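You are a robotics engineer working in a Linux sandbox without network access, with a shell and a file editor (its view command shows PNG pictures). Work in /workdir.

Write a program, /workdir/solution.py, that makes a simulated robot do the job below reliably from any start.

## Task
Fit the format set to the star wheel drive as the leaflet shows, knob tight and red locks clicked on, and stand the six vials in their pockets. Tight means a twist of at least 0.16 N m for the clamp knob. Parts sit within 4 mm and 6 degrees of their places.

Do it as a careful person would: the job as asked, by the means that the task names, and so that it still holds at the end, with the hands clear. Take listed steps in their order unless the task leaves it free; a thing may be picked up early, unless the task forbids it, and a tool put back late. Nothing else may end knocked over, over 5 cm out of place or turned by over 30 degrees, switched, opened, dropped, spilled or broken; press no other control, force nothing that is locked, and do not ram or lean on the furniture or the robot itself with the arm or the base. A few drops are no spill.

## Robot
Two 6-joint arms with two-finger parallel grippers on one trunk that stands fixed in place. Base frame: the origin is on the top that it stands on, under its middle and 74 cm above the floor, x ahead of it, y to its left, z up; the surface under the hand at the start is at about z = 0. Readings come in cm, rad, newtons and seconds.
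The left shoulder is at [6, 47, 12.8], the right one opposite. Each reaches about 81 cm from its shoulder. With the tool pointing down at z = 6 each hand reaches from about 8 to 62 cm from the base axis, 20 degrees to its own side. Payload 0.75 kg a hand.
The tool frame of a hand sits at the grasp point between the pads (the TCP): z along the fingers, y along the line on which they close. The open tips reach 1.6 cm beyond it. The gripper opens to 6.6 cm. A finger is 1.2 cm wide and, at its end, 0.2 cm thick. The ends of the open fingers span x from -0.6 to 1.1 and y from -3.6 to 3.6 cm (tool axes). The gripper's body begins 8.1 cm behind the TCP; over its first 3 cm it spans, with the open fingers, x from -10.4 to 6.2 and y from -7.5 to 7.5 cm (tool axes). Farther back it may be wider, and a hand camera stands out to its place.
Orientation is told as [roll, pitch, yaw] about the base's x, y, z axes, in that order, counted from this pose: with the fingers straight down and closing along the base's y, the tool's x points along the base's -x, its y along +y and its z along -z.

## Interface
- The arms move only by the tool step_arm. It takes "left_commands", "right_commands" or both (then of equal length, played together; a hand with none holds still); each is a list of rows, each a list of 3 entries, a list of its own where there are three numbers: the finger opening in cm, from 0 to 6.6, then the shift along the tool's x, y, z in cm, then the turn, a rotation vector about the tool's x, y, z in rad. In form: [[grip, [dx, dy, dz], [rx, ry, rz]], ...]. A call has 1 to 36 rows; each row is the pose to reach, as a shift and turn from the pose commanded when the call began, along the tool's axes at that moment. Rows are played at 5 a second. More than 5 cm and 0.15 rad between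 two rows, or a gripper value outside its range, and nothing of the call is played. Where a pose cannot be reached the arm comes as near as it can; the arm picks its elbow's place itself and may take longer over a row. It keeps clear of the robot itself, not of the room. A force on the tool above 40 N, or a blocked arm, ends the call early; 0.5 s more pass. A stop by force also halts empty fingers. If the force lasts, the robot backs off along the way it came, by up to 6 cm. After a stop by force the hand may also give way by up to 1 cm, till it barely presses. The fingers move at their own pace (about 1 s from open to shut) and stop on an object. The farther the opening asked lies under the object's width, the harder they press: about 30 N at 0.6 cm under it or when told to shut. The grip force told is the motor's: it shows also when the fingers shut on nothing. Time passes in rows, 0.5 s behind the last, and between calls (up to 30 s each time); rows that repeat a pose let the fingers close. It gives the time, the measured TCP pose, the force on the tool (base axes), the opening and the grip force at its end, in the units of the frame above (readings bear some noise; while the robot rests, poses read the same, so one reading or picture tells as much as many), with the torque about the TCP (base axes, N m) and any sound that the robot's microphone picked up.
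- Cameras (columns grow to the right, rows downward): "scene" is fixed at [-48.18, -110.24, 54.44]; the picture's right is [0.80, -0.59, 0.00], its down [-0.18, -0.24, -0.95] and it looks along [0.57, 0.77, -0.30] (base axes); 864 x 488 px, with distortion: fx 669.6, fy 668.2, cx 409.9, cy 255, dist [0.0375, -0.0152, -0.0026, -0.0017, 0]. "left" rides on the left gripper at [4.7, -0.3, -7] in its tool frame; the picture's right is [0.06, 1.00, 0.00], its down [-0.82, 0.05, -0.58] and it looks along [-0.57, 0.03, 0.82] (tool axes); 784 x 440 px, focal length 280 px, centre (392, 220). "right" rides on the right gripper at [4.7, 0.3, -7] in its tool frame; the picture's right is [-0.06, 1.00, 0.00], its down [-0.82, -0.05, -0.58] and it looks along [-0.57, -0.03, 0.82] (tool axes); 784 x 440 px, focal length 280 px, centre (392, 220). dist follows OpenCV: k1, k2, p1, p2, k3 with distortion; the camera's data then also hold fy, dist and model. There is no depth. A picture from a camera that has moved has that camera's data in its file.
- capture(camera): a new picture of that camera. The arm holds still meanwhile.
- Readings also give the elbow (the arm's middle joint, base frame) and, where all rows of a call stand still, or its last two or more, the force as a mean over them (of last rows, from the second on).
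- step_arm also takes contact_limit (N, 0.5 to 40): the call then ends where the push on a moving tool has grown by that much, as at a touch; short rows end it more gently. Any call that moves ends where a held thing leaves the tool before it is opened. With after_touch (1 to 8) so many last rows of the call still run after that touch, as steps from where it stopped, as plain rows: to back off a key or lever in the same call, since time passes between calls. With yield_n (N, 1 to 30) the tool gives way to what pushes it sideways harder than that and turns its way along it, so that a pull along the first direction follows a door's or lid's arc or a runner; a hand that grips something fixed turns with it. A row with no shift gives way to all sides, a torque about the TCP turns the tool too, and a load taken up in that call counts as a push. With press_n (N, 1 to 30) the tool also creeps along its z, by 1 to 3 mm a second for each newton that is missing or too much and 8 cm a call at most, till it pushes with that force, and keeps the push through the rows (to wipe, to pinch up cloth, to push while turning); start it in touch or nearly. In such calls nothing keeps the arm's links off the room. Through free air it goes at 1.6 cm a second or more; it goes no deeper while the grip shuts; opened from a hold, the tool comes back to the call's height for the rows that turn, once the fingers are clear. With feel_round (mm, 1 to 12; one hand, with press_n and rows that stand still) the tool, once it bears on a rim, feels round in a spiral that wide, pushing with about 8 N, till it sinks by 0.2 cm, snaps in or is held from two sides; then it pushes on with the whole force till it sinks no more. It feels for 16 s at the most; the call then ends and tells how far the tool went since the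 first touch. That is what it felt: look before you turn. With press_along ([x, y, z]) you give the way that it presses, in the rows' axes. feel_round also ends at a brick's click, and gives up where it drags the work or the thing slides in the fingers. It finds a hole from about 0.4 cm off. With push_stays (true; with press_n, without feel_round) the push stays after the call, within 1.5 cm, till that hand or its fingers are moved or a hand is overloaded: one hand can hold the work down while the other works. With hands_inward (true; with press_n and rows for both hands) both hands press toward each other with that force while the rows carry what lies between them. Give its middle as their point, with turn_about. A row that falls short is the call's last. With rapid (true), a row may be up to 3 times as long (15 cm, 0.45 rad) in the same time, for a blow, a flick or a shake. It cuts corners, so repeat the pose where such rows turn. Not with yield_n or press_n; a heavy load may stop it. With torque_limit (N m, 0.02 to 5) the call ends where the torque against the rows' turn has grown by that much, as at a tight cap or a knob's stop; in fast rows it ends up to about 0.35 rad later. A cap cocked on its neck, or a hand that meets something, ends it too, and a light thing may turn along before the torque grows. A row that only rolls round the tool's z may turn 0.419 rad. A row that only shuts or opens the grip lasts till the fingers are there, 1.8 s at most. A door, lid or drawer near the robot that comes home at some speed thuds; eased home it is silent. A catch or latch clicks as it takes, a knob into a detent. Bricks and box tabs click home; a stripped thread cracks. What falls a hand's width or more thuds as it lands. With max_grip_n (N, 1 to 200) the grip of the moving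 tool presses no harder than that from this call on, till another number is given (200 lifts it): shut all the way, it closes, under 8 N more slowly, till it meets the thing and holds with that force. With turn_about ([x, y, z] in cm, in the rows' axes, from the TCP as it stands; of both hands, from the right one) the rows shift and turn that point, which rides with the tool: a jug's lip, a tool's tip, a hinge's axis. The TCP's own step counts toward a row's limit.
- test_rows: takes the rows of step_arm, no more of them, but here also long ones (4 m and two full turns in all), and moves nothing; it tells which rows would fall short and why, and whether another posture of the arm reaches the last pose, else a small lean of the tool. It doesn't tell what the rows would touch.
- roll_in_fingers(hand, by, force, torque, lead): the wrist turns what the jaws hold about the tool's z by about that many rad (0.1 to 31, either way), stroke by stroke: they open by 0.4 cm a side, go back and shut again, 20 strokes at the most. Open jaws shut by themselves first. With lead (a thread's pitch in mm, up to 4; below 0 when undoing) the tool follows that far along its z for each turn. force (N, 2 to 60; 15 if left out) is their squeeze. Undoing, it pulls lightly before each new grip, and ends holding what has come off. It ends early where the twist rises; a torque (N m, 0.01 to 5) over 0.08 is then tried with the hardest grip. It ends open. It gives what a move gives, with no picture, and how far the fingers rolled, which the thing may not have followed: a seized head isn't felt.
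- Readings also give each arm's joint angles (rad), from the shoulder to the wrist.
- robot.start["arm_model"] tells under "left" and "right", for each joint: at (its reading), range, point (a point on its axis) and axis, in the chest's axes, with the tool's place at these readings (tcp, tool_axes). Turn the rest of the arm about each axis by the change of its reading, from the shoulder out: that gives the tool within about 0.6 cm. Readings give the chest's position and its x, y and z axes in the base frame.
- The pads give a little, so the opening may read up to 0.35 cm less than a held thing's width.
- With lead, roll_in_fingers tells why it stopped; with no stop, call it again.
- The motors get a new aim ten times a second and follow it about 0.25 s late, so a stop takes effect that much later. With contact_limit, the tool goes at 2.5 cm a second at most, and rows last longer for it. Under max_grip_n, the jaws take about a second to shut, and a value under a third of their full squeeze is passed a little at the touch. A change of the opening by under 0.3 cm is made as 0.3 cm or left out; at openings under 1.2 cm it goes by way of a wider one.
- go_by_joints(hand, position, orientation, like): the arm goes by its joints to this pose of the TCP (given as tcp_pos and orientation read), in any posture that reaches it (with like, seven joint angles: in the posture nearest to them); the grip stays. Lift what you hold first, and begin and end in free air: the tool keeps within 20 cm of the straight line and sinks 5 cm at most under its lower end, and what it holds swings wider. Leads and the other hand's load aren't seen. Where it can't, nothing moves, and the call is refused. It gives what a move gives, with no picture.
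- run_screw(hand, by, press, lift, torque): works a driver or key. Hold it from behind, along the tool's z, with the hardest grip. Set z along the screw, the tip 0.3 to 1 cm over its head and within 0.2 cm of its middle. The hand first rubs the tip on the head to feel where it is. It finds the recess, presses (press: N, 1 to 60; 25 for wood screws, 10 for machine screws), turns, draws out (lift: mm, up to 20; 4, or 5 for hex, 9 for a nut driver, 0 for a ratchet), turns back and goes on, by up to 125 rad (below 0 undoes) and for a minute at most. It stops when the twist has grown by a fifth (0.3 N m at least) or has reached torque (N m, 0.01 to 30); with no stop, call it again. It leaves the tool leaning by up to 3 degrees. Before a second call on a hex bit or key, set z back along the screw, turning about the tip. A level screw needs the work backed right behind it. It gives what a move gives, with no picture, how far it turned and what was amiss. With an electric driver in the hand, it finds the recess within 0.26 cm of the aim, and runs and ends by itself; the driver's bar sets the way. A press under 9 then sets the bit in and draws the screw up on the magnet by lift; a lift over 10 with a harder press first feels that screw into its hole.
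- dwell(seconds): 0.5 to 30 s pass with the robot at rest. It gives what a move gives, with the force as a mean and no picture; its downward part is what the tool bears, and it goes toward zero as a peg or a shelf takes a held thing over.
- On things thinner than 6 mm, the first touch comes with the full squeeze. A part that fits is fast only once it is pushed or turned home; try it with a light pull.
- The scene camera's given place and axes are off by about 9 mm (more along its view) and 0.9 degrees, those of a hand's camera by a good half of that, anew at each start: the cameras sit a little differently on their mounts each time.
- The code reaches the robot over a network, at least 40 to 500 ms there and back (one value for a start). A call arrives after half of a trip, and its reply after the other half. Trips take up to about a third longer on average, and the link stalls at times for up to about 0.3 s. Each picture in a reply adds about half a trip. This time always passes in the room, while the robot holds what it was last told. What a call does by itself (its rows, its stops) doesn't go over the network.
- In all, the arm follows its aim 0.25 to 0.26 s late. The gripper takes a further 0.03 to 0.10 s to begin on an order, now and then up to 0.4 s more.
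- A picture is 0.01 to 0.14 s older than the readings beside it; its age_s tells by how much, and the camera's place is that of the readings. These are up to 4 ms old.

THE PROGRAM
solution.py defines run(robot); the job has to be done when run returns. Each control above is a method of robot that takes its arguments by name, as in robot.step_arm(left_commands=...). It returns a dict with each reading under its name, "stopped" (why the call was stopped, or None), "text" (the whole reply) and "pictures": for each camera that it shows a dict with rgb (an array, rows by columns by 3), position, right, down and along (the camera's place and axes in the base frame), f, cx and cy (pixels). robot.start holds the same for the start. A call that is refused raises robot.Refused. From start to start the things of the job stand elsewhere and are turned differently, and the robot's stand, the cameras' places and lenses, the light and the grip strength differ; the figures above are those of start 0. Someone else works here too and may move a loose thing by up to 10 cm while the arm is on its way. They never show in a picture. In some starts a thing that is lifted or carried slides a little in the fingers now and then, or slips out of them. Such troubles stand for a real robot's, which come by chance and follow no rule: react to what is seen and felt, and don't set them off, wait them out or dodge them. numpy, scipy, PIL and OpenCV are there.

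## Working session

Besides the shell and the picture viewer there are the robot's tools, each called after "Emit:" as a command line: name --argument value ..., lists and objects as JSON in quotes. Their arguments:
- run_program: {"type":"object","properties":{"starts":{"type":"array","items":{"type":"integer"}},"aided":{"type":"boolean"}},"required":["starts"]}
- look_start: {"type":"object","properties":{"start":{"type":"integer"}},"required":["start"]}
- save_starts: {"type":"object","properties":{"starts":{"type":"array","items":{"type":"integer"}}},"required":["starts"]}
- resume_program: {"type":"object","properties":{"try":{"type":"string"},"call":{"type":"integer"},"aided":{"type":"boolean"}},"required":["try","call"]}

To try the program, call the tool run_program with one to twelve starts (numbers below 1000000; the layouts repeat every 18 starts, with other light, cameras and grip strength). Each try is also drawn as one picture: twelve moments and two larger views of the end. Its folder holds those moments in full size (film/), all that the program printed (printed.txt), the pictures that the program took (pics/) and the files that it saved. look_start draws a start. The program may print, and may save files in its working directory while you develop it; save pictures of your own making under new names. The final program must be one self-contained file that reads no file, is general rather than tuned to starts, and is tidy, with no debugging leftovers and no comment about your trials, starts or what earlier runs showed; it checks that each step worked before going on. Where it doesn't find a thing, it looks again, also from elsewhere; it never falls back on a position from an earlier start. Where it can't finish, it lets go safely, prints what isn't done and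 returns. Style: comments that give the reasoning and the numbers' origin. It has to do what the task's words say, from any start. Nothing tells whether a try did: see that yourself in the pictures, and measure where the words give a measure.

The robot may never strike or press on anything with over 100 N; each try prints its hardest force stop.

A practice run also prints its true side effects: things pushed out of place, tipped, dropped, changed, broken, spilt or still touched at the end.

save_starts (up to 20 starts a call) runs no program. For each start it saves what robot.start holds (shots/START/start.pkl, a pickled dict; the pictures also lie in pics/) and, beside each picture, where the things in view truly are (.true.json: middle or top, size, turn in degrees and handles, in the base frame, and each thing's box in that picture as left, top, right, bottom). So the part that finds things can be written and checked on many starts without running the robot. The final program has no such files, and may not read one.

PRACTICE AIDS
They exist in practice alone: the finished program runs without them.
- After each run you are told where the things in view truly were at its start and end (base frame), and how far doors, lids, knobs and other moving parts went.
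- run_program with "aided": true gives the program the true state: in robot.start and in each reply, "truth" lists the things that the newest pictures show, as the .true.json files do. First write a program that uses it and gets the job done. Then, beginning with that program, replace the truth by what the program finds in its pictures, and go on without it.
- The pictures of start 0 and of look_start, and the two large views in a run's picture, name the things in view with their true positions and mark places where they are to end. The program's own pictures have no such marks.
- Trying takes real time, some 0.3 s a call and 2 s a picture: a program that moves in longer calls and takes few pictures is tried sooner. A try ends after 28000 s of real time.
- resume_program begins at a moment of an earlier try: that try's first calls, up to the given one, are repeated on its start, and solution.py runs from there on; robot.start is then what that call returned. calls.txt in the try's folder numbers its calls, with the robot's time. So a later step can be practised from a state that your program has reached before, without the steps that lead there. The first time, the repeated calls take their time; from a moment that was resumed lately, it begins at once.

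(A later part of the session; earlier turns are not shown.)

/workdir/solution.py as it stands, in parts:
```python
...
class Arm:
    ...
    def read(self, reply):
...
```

Emit:
run_program --starts '[158,176,194,212,230,248,167,185]' --aided true

```text
start 158: the program ran to its end; ended at 1351 s after 676 calls; force stops 0; side effects: none; picture: runs/033_start158/film.png
truly, at the start (base frame, cm): bronze thrust ring middle [40.5, 47.8, 0.4], turned 21.0 degrees; thick steel washer middle [32.0, 47.5, 0.4], turned -53.0 degrees; star wheel middle [14.7, 15.6, 1.1], turned -102.0 degrees; star wheel middle [42.2, 23.5, 1.1], turned -110.0 degrees; curved guide middle [36.3, -17.6, 0.7], turned -91.0 degrees; curved guide middle [33.0, -25.2, 0.7], turned -90.0 degrees; test vial middle [37.1, -46.2, 3.9], turned 68.0 degrees; test vial middle [58.3, -39.1, 3.9], turned 23.0 degrees; test vial middle [47.6, -25.4, 3.9], turned -154.0 degrees; test vial middle [23.3, -32.0, 3.9], turned 134.0 degrees; test vial middle [43.8, -32.9, 3.9], turned 24.0 degrees; test vial middle [60.2, -31.4, 3.9], turned 28.0 degrees; clamp knob middle [21.0, 35.3, 1.6], turned 162.0 degrees; quick lock middle [45.9, 11.1, 1.1], turned -146.0 degrees; quick lock middle [1.9, -7.3, 1.1], turned -64.0 degrees; quick lock middle [2.7, -25.7, 1.1], turned -143.0 degrees
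truly, at the end (base frame, cm): thick steel washer middle [33.0, 1.0, 6.8], turned -54.0 degrees; star wheel middle [33.0, 1.0, 5.3], turned -91.0 degrees; star wheel middle [33.0, 1.0, 3.1], turned -91.0 degrees; curved guide middle [33.1, -6.6, 3.5], turned -90.0 degrees; curved guide middle [33.0, 8.7, 3.5], turned 90.0 degrees; test vial middle [33.1, -5.4, 5.1], turned 115.0 degrees; test vial middle [37.7, 5.6, 5.1], turned 34.0 degrees; test vial middle [37.6, -3.8, 5.1], turned -126.0 degrees; test vial middle [33.0, 7.6, 5.1], turned 172.0 degrees; test vial middle [28.4, 5.7, 5.1], turned 97.0 degrees; test vial middle [28.5, -3.4, 5.1], turned 56.0 degrees; clamp knob middle [33.0, 1.0, 8.9], turned 65.0 degrees; quick lock middle [38.8, 8.4, 5.3], turned -5.0 degrees; quick lock middle [38.8, -6.4, 5.3], turned -82.0 degrees; quick lock middle [27.2, -6.4, 5.3], turned 171.0 degrees; quick lock middle [27.2, 8.4, 5.3], turned -67.0 degrees
real 1900 s; cpu 363 calls 676 pics 134

start 176: the program ran to its end; ended at 1207 s after 649 calls; force stops 0; side effects: none; picture: runs/033_start176/film.png
truly, at the start (base frame, cm): bronze thrust ring middle [40.5, 47.8, 0.4], turned 21.0 degrees; thick steel washer middle [32.0, 47.5, 0.4], turned -53.0 degrees; star wheel middle [14.7, 15.6, 1.1], turned -102.0 degrees; star wheel middle [42.2, 23.5, 1.1], turned -110.0 degrees; curved guide middle [36.3, -17.6, 0.7], turned -91.0 degrees; curved guide middle [33.0, -25.2, 0.7], turned -90.0 degrees; test vial middle [37.1, -46.2, 3.9], turned 68.0 degrees; test vial middle [58.4, -39.1, 3.9], turned 23.0 degrees; test vial middle [47.6, -25.4, 3.9], turned -154.0 degrees; test vial middle [23.3, -32.0, 3.9], turned 134.0 degrees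; test vial middle [43.9, -32.9, 3.9], turned 24.0 degrees; test vial middle [60.2, -31.4, 3.9], turned 28.0 degrees; clamp knob middle [21.0, 35.3, 1.6], turned 162.0 degrees; quick lock middle [45.9, 11.1, 1.1], turned -146.0 degrees; quick lock middle [1.9, -7.3, 1.1], turned -64.0 degrees; quick lock middle [2.7, -25.7, 1.1], turned -143.0 degrees
truly, at the end (base frame, cm): thick steel washer middle [33.0, 1.1, 6.8], turned -38.0 degrees; star wheel middle [33.0, 1.0, 5.3], turned -89.0 degrees; star wheel middle [33.0, 1.0, 3.1], turned -89.0 degrees; curved guide middle [33.0, 8.6, 3.5], turned 90.0 degrees; curved guide middle [33.0, -6.7, 3.5], turned -90.0 degrees; test vial middle [33.1, -5.3, 5.1], turned 116.0 degrees; test vial middle [37.5, 5.8, 5.1], turned 30.0 degrees; test vial middle [37.8, -3.5, 5.1], turned -123.0 degrees; test vial middle [32.8, 7.6, 5.1], turned -179.0 degrees; test vial middle [28.2, 5.5, 5.1], turned 99.0 degrees; test vial middle [28.5, -3.6, 5.1], turned 54.0 degrees; clamp knob middle [33.0, 1.0, 8.9], turned 6.0 degrees; quick lock middle [38.8, 8.4, 5.3], turned -13.0 degrees; quick lock middle [38.8, -6.4, 5.3], turned -80.0 degrees; quick lock middle [27.2, 8.4, 5.3], turned -50.0 degrees; hub board middle [37.5, 37.5, 0.9], turned -90.0 degrees
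real 1879 s; cpu 356 calls 649 pics 128

start 194: the program ran to its end; ended at 1339 s after 661 calls; force stops 0; side effects: none; picture: runs/033_start194/film.png
truly, at the start (base frame, cm): bronze thrust ring middle [40.5, 47.8, 0.4], turned 21.0 degrees; thick steel washer middle [32.0, 47.5, 0.4], turned -53.0 degrees; star wheel middle [14.7, 15.6, 1.1], turned -102.0 degrees; star wheel middle [42.2, 23.5, 1.1], turned -110.0 degrees; curved guide middle [36.3, -17.6, 0.7], turned -91.0 degrees; curved guide middle [33.0, -25.2, 0.7], turned -90.0 degrees; test vial middle [37.1, -46.2, 3.9], turned 68.0 degrees; test vial middle [58.3, -39.1, 3.9], turned 23.0 degrees; test vial middle [47.6, -25.4, 3.9], turned -154.0 degrees; test vial middle [23.3, -32.0, 3.9], turned 134.0 degrees; test vial middle [43.8, -32.9, 3.9], turned 24.0 degrees; test vial middle [60.2, -31.4, 3.9], turned 28.0 degrees; clamp knob middle [21.0, 35.3, 1.6], turned 162.0 degrees; quick lock middle [45.9, 11.1, 1.1], turned -146.0 degrees; quick lock middle [1.9, -7.3, 1.1], turned -64.0 degrees; quick lock middle [2.7, -25.7, 1.1], turned -143.0 degrees
truly, at the end (base frame, cm): thick steel washer middle [33.0, 1.0, 6.8], turned -55.0 degrees; star wheel middle [33.0, 1.0, 5.3], turned -91.0 degrees; star wheel middle [33.0, 1.0, 3.1], turned -91.0 degrees; curved guide middle [33.0, 8.6, 3.5], turned 90.0 degrees; curved guide middle [33.0, -6.6, 3.5], turned -89.0 degrees; test vial middle [32.8, -5.4, 5.1], turned 82.0 degrees; test vial middle [37.7, 5.4, 5.1], turned 34.0 degrees; test vial middle [37.4, -3.7, 5.1], turned -126.0 degrees; test vial middle [33.3, 7.5, 5.1], turned -175.0 degrees; test vial middle [28.6, 5.7, 5.1], turned 98.0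 degrees; test vial middle [28.4, -3.5, 5.1], turned 55.0 degrees; clamp knob middle [33.0, 1.0, 8.9], turned 70.0 degrees; quick lock middle [38.8, 8.4, 5.3], turned 2.0 degrees; quick lock middle [38.8, -6.4, 5.3], turned -80.0 degrees; quick lock middle [27.2, -6.4, 5.3], turned 171.0 degrees; quick lock middle [27.2, 8.4, 5.3], turned -51.0 degrees
real 1823 s; cpu 346 calls 661 pics 131

start 212: the program ran to its end; ended at 1225 s after 645 calls; force stops 0; side effects: none; picture: runs/033_start212/film.png
truly, at the start (base frame, cm): bronze thrust ring middle [40.5, 47.8, 0.4], turned 21.0 degrees; thick steel washer middle [32.0, 47.5, 0.4], turned -53.0 degrees; star wheel middle [14.7, 15.6, 1.1], turned -102.0 degrees; star wheel middle [42.2, 23.5, 1.1], turned -110.0 degrees; curved guide middle [36.3, -17.6, 0.7], turned -91.0 degrees; curved guide middle [33.0, -25.2, 0.7], turned -90.0 degrees; test vial middle [37.1, -46.2, 3.9], turned 68.0 degrees; test vial middle [58.3, -39.1, 3.9], turned 23.0 degrees; test vial middle [47.6, -25.4, 3.9], turned -154.0 degrees; test vial middle [23.3, -32.0, 3.9], turned 134.0 degrees; test vial middle [43.8, -32.9, 3.9], turned 24.0 degrees; test vial middle [60.2, -31.4, 3.9], turned 28.0 degrees; clamp knob middle [21.0, 35.3, 1.6], turned 162.0 degrees; quick lock middle [45.9, 11.1, 1.1], turned -146.0 degrees; quick lock middle [1.9, -7.3, 1.1], turned -64.0 degrees; quick lock middle [2.7, -25.7, 1.1], turned -143.0 degrees
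truly, at the end (base frame, cm): thick steel washer middle [33.0, 1.0, 6.8], turned -52.0 degrees; star wheel middle [33.0, 1.0, 5.3], turned -90.0 degrees; star wheel middle [33.0, 1.0, 3.1], turned -90.0 degrees; curved guide middle [33.0, 8.7, 3.5], turned 90.0 degrees; curved guide middle [33.0, -6.6, 3.5], turned -90.0 degrees; test vial middle [33.0, -5.5, 5.1], turned 115.0 degrees; test vial middle [37.6, 5.6, 5.1], turned 23.0 degrees; test vial middle [37.6, -3.6, 5.1], turned -124.0 degrees; test vial middle [33.0, 7.3, 5.1], turned -173.0 degrees; test vial middle [28.5, 5.5, 5.1], turned 98.0 degrees; test vial middle [28.6, -3.4, 5.1], turned 57.0 degrees; clamp knob middle [33.0, 1.0, 8.9], turned 3.0 degrees; quick lock middle [38.8, 8.4, 5.3], turned -37.0 degrees; quick lock middle [38.8, -6.4, 5.3], turned -76.0 degrees; quick lock middle [27.2, -6.4, 5.3], turned 169.0 degrees; quick lock middle [27.2, 8.4, 5.3], turned -58.0 degrees
real 1781 s; cpu 321 calls 645 pics 128

start 230: the program ran to its end; ended at 1307 s after 651 calls; force stops 0; side effects: none; picture: runs/033_start230/film.png
truly, at the start (base frame, cm): bronze thrust ring middle [40.5, 47.8, 0.4], turned 21.0 degrees; thick steel washer middle [32.0, 47.5, 0.4], turned -53.0 degrees; star wheel middle [14.7, 15.6, 1.1], turned -102.0 degrees; star wheel middle [42.2, 23.5, 1.1], turned -110.0 degrees; curved guide middle [36.3, -17.6, 0.7], turned -91.0 degrees; curved guide middle [33.0, -25.2, 0.7], turned -90.0 degrees; test vial middle [37.1, -46.2, 3.9], turned 68.0 degrees; test vial middle [58.3, -39.1, 3.9], turned 23.0 degrees; test vial middle [47.6, -25.4, 3.9], turned -154.0 degrees; test vial middle [23.3, -32.0, 3.9], turned 134.0 degrees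; test vial middle [43.8, -32.9, 3.9], turned 24.0 degrees; test vial middle [60.2, -31.4, 3.9], turned 28.0 degrees; clamp knob middle [21.0, 35.3, 1.6], turned 162.0 degrees; quick lock middle [45.9, 11.1, 1.1], turned -146.0 degrees; quick lock middle [1.9, -7.3, 1.1], turned -64.0 degrees; quick lock middle [2.7, -25.7, 1.1], turned -143.0 degrees
truly, at the end (base frame, cm): thick steel washer middle [33.0, 1.1, 6.8], turned -145.0 degrees; star wheel middle [33.0, 1.0, 5.3], turned -90.0 degrees; star wheel middle [33.0, 1.0, 3.1], turned -90.0 degrees; curved guide middle [33.1, 8.6, 3.5], turned 90.0 degrees; curved guide middle [33.0, -6.6, 3.5], turned -90.0 degrees; test vial middle [33.0, -5.4, 5.1], turned 113.0 degrees; test vial middle [37.6, 5.5, 5.1], turned 36.0 degrees; test vial middle [37.6, -3.5, 5.1], turned -127.0 degrees; test vial middle [33.0, 7.3, 5.1], turned 179.0 degrees; test vial middle [28.5, 5.6, 5.1], turned 83.0 degrees; test vial middle [28.6, -3.4, 5.1], turned 54.0 degrees; clamp knob middle [33.0, 1.0, 8.9], turned 9.0 degrees; quick lock middle [38.8, 8.4, 5.3], turned 8.0 degrees; quick lock middle [38.8, -6.4, 5.3], turned -72.0 degrees; quick lock middle [27.2, -6.4, 5.3], turned -180.0 degrees; quick lock middle [27.2, 8.4, 5.3], turned -63.0 degrees
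real 1808 s; cpu 329 calls 651 pics 130

start 248: the program ran to its end; ended at 1211 s after 636 calls; force stops 0; side effects: none; picture: runs/033_start248/film.png
truly, at the start (base frame, cm): bronze thrust ring middle [40.5, 47.8, 0.4], turned 21.0 degrees; thick steel washer middle [32.0, 47.5, 0.4], turned -53.0 degrees; star wheel middle [14.7, 15.6, 1.1], turned -102.0 degrees; star wheel middle [42.2, 23.5, 1.1], turned -110.0 degrees; curved guide middle [36.3, -17.6, 0.7], turned -91.0 degrees; curved guide middle [33.0, -25.2, 0.7], turned -90.0 degrees; test vial middle [37.1, -46.2, 3.9], turned 68.0 degrees; test vial middle [58.4, -39.1, 3.9], turned 23.0 degrees; test vial middle [47.6, -25.4, 3.9], turned -154.0 degrees; test vial middle [23.3, -32.0, 3.9], turned 134.0 degrees; test vial middle [43.9, -32.9, 3.9], turned 24.0 degrees; test vial middle [60.2, -31.4, 3.9], turned 28.0 degrees; clamp knob middle [21.0, 35.3, 1.6], turned 162.0 degrees; quick lock middle [45.9, 11.1, 1.1], turned -146.0 degrees; quick lock middle [1.9, -7.3, 1.1], turned -64.0 degrees; quick lock middle [2.7, -25.7, 1.1], turned -143.0 degrees
truly, at the end (base frame, cm): thick steel washer middle [33.0, 1.0, 6.8], turned -53.0 degrees; star wheel middle [33.0, 1.0, 5.3], turned -90.0 degrees; star wheel middle [33.0, 1.0, 3.1], turned -91.0 degrees; curved guide middle [33.0, 8.6, 3.5], turned 90.0 degrees; curved guide middle [33.0, -6.6, 3.5], turned -90.0 degrees; test vial middle [33.0, -5.3, 5.1], turned 81.0 degrees; test vial middle [37.7, 5.5, 5.1], turned 35.0 degrees; test vial middle [28.5, 5.7, 5.1], turned -125.0 degrees; test vial middle [37.5, -3.5, 5.1], turned 150.0 degrees; test vial middle [33.1, 7.4, 5.1], turned 68.0 degrees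; test vial middle [28.5, -3.3, 5.1], turned 55.0 degrees; clamp knob middle [33.0, 1.0, 8.9], turned 9.0 degrees; quick lock middle [38.8, 8.4, 5.3], turned -21.0 degrees; quick lock middle [38.8, -6.4, 5.3], turned -68.0 degrees; quick lock middle [27.2, -6.4, 5.3], turned 177.0 degrees; quick lock middle [27.2, 8.4, 5.3], turned -49.0 degrees
real 1788 s; cpu 332 calls 636 pics 128

start 167: the program ran to its end; ended at 1110 s after 588 calls; force stops 0; side effects: none; picture: runs/033_start167/film.png
truly, at the start (base frame, cm): bronze thrust ring middle [25.5, -8.1, 1.6], turned 44.0 degrees; thick steel washer middle [54.8, 23.8, 0.4], turned -57.0 degrees; star wheel middle [18.0, 18.1, 1.1], turned 175.0 degrees; star wheel middle [37.2, 18.5, 1.1], turned -110.0 degrees; curved guide middle [31.9, -22.9, 0.7], turned -94.0 degrees; curved guide middle [18.7, -48.0, 0.7], turned 176.0 degrees; test vial middle [49.1, -37.8, 3.9], turned 24.0 degrees; test vial middle [33.1, -35.4, 3.9], turned -48.0 degrees; test vial middle [17.5, -24.6, 3.9], turned -75.0 degrees; test vial middle [49.4, -30.8, 3.9], turned -70.0 degrees; test vial middle [20.7, -34.3, 3.9], turned -141.0 degrees; test vial middle [43.4, -52.7, 3.9], turned -94.0 degrees; clamp knob middle [32.5, 34.4, 2.8], turned 95.0 degrees; quick lock middle [14.2, 33.3, 1.1], turned 174.0 degrees; quick lock middle [9.8, 2.9, 1.1], turned -115.0 degrees; quick lock middle [0.1, -14.7, 1.1], turned 178.0 degrees
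truly, at the end (base frame, cm): thick steel washer middle [28.0, -4.0, 6.8], turned -84.0 degrees; star wheel middle [28.0, -4.0, 5.3], turned 180.0 degrees; star wheel middle [28.0, -4.0, 3.1], turned -90.0 degrees; curved guide middle [28.0, 3.6, 3.5], turned 90.0 degrees; curved guide middle [28.0, -11.6, 3.5], turned -89.0 degrees; test vial middle [28.0, -10.5, 5.1], turned 50.0 degrees; test vial middle [23.4, 0.7, 5.1], turned 50.0 degrees; test vial middle [32.7, 0.7, 5.1], turned -76.0 degrees; test vial middle [23.5, -8.4, 5.1], turned -143.0 degrees; test vial middle [28.0, 2.4, 5.1], turned -69.0 degrees; test vial middle [32.6, -8.5, 5.1], turned 23.0 degrees; clamp knob middle [28.0, -4.0, 8.9], turned -173.0 degrees; quick lock middle [33.8, 3.4, 5.3], turned -112.0 degrees; quick lock middle [33.8, -11.4, 5.3], turned -101.0 degrees; quick lock middle [22.2, 3.4, 5.3], turned -176.0 degrees; quick lock middle [22.2, -11.4, 5.3], turned 68.0 degrees
real 1647 s; cpu 278 calls 588 pics 119

start 185: the program ran to its end; ended at 1193 s after 593 calls; force stops 0; side effects: none; picture: runs/033_start185/film.png
truly, at the start (base frame, cm): bronze thrust ring middle [25.5, -8.1, 1.6], turned 44.0 degrees; star wheel middle [18.0, 18.1, 1.1], turned 175.0 degrees; star wheel middle [37.2, 18.5, 1.1], turned -110.0 degrees; curved guide middle [31.9, -22.9, 0.7], turned -94.0 degrees; curved guide middle [18.7, -48.0, 0.7], turned 176.0 degrees; test vial middle [49.1, -37.8, 3.9], turned 24.0 degrees; test vial middle [33.1, -35.4, 3.9], turned -48.0 degrees; test vial middle [17.5, -24.6, 3.9], turned -75.0 degrees; test vial middle [49.4, -30.8, 3.9], turned -70.0 degrees; test vial middle [20.7, -34.3, 3.9], turned -141.0 degrees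; test vial middle [43.4, -52.7, 3.9], turned -94.0 degrees; clamp knob middle [32.5, 34.4, 2.8], turned 95.0 degrees; quick lock middle [14.2, 33.3, 1.1], turned 174.0 degrees; quick lock middle [9.8, 2.9, 1.1], turned -115.0 degrees; quick lock middle [0.1, -14.7, 1.1], turned 178.0 degrees; quick lock middle [9.7, -32.4, 1.1], turned 107.0 degrees
truly, at the end (base frame, cm): thick steel washer middle [28.1, -4.0, 6.8], turned -83.0 degrees; star wheel middle [28.0, -4.0, 5.3], turned 178.0 degrees; star wheel middle [28.0, -4.0, 3.1], turned -92.0 degrees; curved guide middle [28.0, 3.6, 3.5], turned 90.0 degrees; curved guide middle [28.0, -11.5, 3.5], turned -90.0 degrees; test vial middle [27.8, -10.4, 5.1], turned 36.0 degrees; test vial middle [23.5, 0.7, 5.1], turned 71.0 degrees; test vial middle [32.7, 0.5, 5.1], turned -72.0 degrees; test vial middle [23.4, -8.3, 5.1], turned -134.0 degrees; test vial middle [28.1, 2.6, 5.1], turned -73.0 degrees; test vial middle [32.5, -8.6, 5.1], turned 24.0 degrees; clamp knob middle [28.0, -4.0, 8.9], turned -177.0 degrees; quick lock middle [33.8, 3.4, 5.3], turned -92.0 degrees; quick lock middle [33.8, -11.4, 5.3], turned -126.0 degrees; quick lock middle [22.2, -11.4, 5.3], turned -165.0 degrees; quick lock middle [22.2, 3.4, 5.3], turned -170.0 degrees
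real 1732 s; cpu 293 calls 593 pics 120
```

```bash
cd /workdir && cat dev/final.sh && bash dev/final.sh && wc -l solution.py && python3 -c "import ast,sys; ast.parse(open('solution.py').read()); print('ok')" && grep -n -i -E "truth|pickle|open\(|start [0-9]|run [0-9]|trial|debug" solution.py | head -20
```

```text
#!/bin/bash
# the final build: no tracing
cd /workdir; cat src/[a-y]_*.py > solution.py; python3 -m py_compile solution.py && md5sum solution.py
c39b63c6294ad511e7a85177084cbc89  solution.py
2064 solution.py
ok
```

```bash
cd /workdir && python3 dev/sm.py 33 2>&1 | tail -80
```

```text
#### 033_start158
survey t181 cpu198 [32.3 1.0 -0.4] missing []
 |bron69 Tlol Tbrl d |star117 Tstl d |star144
 near p43 MISSING q0.05 n172 [-0.1 -0.0 0.6 0.0 -0.0 0.0]
 Tstl
 star wheel: it is no longer under the hand
 search star wheel 1 pics [('[8.1 22.7 1.1]', 'lean 0', 'was', '[14.2 15.8 0.0]')]
 Tstl dR |wash178 Twal dR |knob202 Tknl Tknl
 knob: it is not where it was
 search knob 1 pics [('[35.5 23.4 2.0]', 'lean 89', 'was', '[33.6 23.2 1.9]')]
 Tknl Hp62[-0.5 -0.0 0.3 11.9 -0.6 7.3] Tknl
 knob: it is not where it was
 Tknl d
 [call 317 step_arm stopped: stopped in row 10 (left hand): the torque grew by the amount asked; the commanded pose is now the measured one ]
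 screw True 8 strokes 0.28@-1.0 0.31@-1.0 0.35@-0.9 '' |guid326 Tgur Tgul d |guid373 Tgur d |lock398 Tlol d cT1 |lock422 Tlol d cT2 |lock446 Tlor d cT1 |lock470 Tlor dR Hp100[3.1 0.2 0.0 -0.4 8.3 -0.8] cT1 |vial494 Tvir dR t3 |vial524 Tvir Tvil d t0 |vial569 Tvir dR t2 |vial598 Tvir d t0 |vial625 Tvir d t0 |vial651 Tvir d t0
 the format set is fitted
 end t1350 cpu363 heard [....]
#### 033_start167
survey t171 cpu193 [28.2 -4.1 -0.2] missing []
 |bron66 Tbrr d |star95 Tstl Hp36[0.0 -0.3 4.5 0.5 -0.3 3.3] d |star122 Tstl d |wash146 Twal d |knob170 Tknl Tknr d
 [call 253 step_arm stopped: stopped in row 19 (right hand): the torque grew by the amount asked; the commanded pose is now the measured one ]
 screw True 7 strokes | -0.33S@1.3 0.37@1.3 '' |guid260 Tgur d |guid286 Tgur Hp64[-2.2 -1.1 5.7 -0.7 -5.0 -1.3] Tgur d |lock330 Tlol A[-1.3 -1.0 -0.0] dR Hp73[-0.4 0.0 -1.6 0.4 -11.4 0.2] cT2 |lock356 Tlor d cT1 |lock380 Tlor d cT2 |lock404 Tlor d cT1 |vial427 Tvir d t1 |vial453 Tvir d t0 |vial478 Tvir d t0 |vial505 Tvir A[-1.7 -1.4 -1.5] dR t0 |vial534 Tvir A[-1.4 0.5 -1.2] d t0 |vial559 Tvir dRR t0
 the format set is fitted
 end t1110 cpu278 heard [....]
#### 033_start176
survey t154 cpu207 [32.3 1.0 -0.4] missing []
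 |bron64 Tlol Tbrl d Hp35[2.4 -0.1 -0.6 -0.7 4.7 0.6] |star111 Tstl d |star137 Tstl d |wash162 Twal d |knob187 Tknl Tknl Tknl d
 [call 291 step_arm stopped: stopped in row 18 (left hand): the torque grew by the amount asked; the commanded pose is now the measured one ]
 screw True 7 strokes -0.25S@1.0 0.29@1.0 0.34@1.1 '' |guid299 Tgur Tgul d |guid344 Tgur d |lock368 Tlol d cT0 |lock391 Tlol d cT1 |lock414 Tlor d cT2 |lock439 Tlor dR Hp94[2.7 -0.2 1.2 -0.3 14.5 -0.0] cT1 |vial463 Tvir dRR t3 |vial494 Tvir Tvil d t0 |vial539 Tvir dR t0 |vial568 Tvir d t2 |vial595 Tvir dRR t1 |vial623 Tvir d t0
 the format set is fitted
 end t1207 cpu356 heard [....]
#### 033_start185
survey t176 cpu202 [28.3 -4.1 -0.2] missing []
 |bron65 Tbrr d |star94 Tstl d |star123 Tstl d |wash147 Twal d |knob172 Tknl Tknr d
 [call 255 step_arm stopped: stopped in row 18 (right hand): the torque grew by the amount asked; the commanded pose is now the measured one ]
 screw True 7 strokes 0.30@1.1 0.32@1.2 0.36@1.2 '' |guid264 Tgur d |guid290 Tgur Hp64[0.8 2.5 6.0 0.6 -3.4 2.6] Tgur
 guide: the robot's own body is in the way
 Tgur d |lock340 Tlol A[-1.5 -1.1 -0.0] d cT1 |lock365 Tlor d cT1 |lock389 Tlor d cT2 |lock414 Tlor d cT2 |vial438 Tvir d t1 |vial464 Tvir d t0 |vial489 Tvir d t0 |vial515 Tvir d t0 |vial541 Tvir d t0 |vial566 Tvir d t0
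 the format set is fitted
 end t1193 cpu293 heard [....]
#### 033_start194
survey t177 cpu194 [32.2 1.1 -0.5] missing []
 |bron65 Tlol Tbrl d |star112 Tstl d |star139 Tstl d |wash163 Twal d |knob187 Tknl Tknl
 knob: it is not where it was
 Tknl Tknl d
 [call 294 step_arm stopped: stopped in row 18 (left hand): the torque grew by the amount asked; the commanded pose is now the measured one ]
 screw True 7 strokes | -0.24S@1.0 0.31@1.0 '' |guid301 Tgur Tgul d |guid347 Tgur dR |lock373 Tlol d cT3 |lock399 Tlol d cT2 |lock423 Tlor d cT4 |lock450 Tlor dRR Hp95[0.9 -0.1 -0.2 -0.2 6.8 -0.0] d cT1 |vial482 Tvir d t0 |vial508 Tvir Tvil d t1 |vial554 Tvir d t1 |vial582 Tvir A[-1.3 -1.1 -1.5] d t1 |vial608 Tvir d t0 |vial633 Tvir dR t1
 the format set is fitted
 end t1338 cpu346 heard [....]
#### 033_start212
survey t163 cpu174 [32.3 1.0 -0.5] missing []
 |bron65 Tlol Tbrl d |star113 Tstl dR |star142 Tstl d |wash167 Twal d |knob191 Tknl Tknl Tknl d
 [call 293 step_arm stopped: stopped in row 18 (left hand): the torque grew by the amount asked; the commanded pose is now the measured one ]
 screw True 7 strokes 0.29@1.1 0.33@1.2 0.34@1.2 '' |guid302 Tgur Tgul d |guid347 Tgur d |lock372 Tlol d cT2 |lock397 Tlol A[-0.3 1.4 -0.1] d cT2 |lock421 Tlor d cT1 |lock445 Tlor d cT1 |vial468 Tvir d t1 |vial495 Tvir Tvil d t0 |vial540 Tvir d t0 |vial566 Tvir d t1 |vial592 Tvir A[1.4 -0.3 1.2] d t1 |vial617 Tvir d t2
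 the format set is fitted
 end t1225 cpu321 heard [....]
#### 033_start230
survey t172 cpu182 [32.4 1.0 -0.5] missing []
 |bron64 Tlol Tbrl d |star110 Tstl d |star137 Tstl d |wash161 Twal
 [call 172 step_arm stopped: stopped in row 8 (left hand): the held thing left the tool; the commanded pose is now the measured one ]
 washer: the left arm was held up (stopped in row 8 (left hand): the held thing left the tool; the commanded pose is now the measured one)
 search washer 1 pics [('[30.4 47.7 0.4]', 'lean 0', 'was', '[32.3 45.0 0.0]')]
 Twal d |knob199 Tknl Hp56[0.7 -0.4 -0.9 -7.3 0.4 8.1] Tknl Tknl d
 [call 303 step_arm stopped: stopped in row 18 (left hand): the torque grew by the amount asked; the commanded pose is now the measured one ]
 screw True 7 strokes | -0.31S@1.0 0.36@1.0 '' |guid310 Tgur Tgul d |guid355 Tgur d |lock380 Tlol d cT3 |lock406 Tlol d cT2 |lock430 Tlor d cT1 |lock454 Tlor d cT1 |vial477 Tvir d t0 |vial505 Tvir Tvil d t0 |vial550 Tvir d t0 |vial576 Tvir d t0 |vial601 Tvir d t0 |vial626 Tvir d t0
 the format set is fitted
 end t1307 cpu328 heard [....]
#### 033_start248
survey t170 cpu187 [32.4 1.0 -0.6] missing []
 |bron65 Tlol Tbrl d |star112 Tstl dR |star139 Tstl d |wash163 Twal d |knob186 Tknl Tknl Tknl d
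 [call 287 step_arm stopped: stopped in row 18 (left hand): the torque grew by the amount asked; the commanded pose is now the measured one ]
 screw True 7 strokes | -0.32S@1.1 0.32@1.1 '' |guid294 Tgur Tgul d |guid339 Tgur d |lock364 Tlol A[-1.3 0.4 0.2] d cT3 |lock390 Tlol d cT1 |lock413 Tlor d cT3 |lock439 Tlor d cT1 |vial462 Tvir d t0 |vial488 Tvir Tvil d t0 |vial533 Tvir d t1 |vial559 Tvir dR t0 |vial586 Tvir d t0 |vial610 Tvir d t0
 the format set is fitted
 end t1211 cpu332 heard [....]
```

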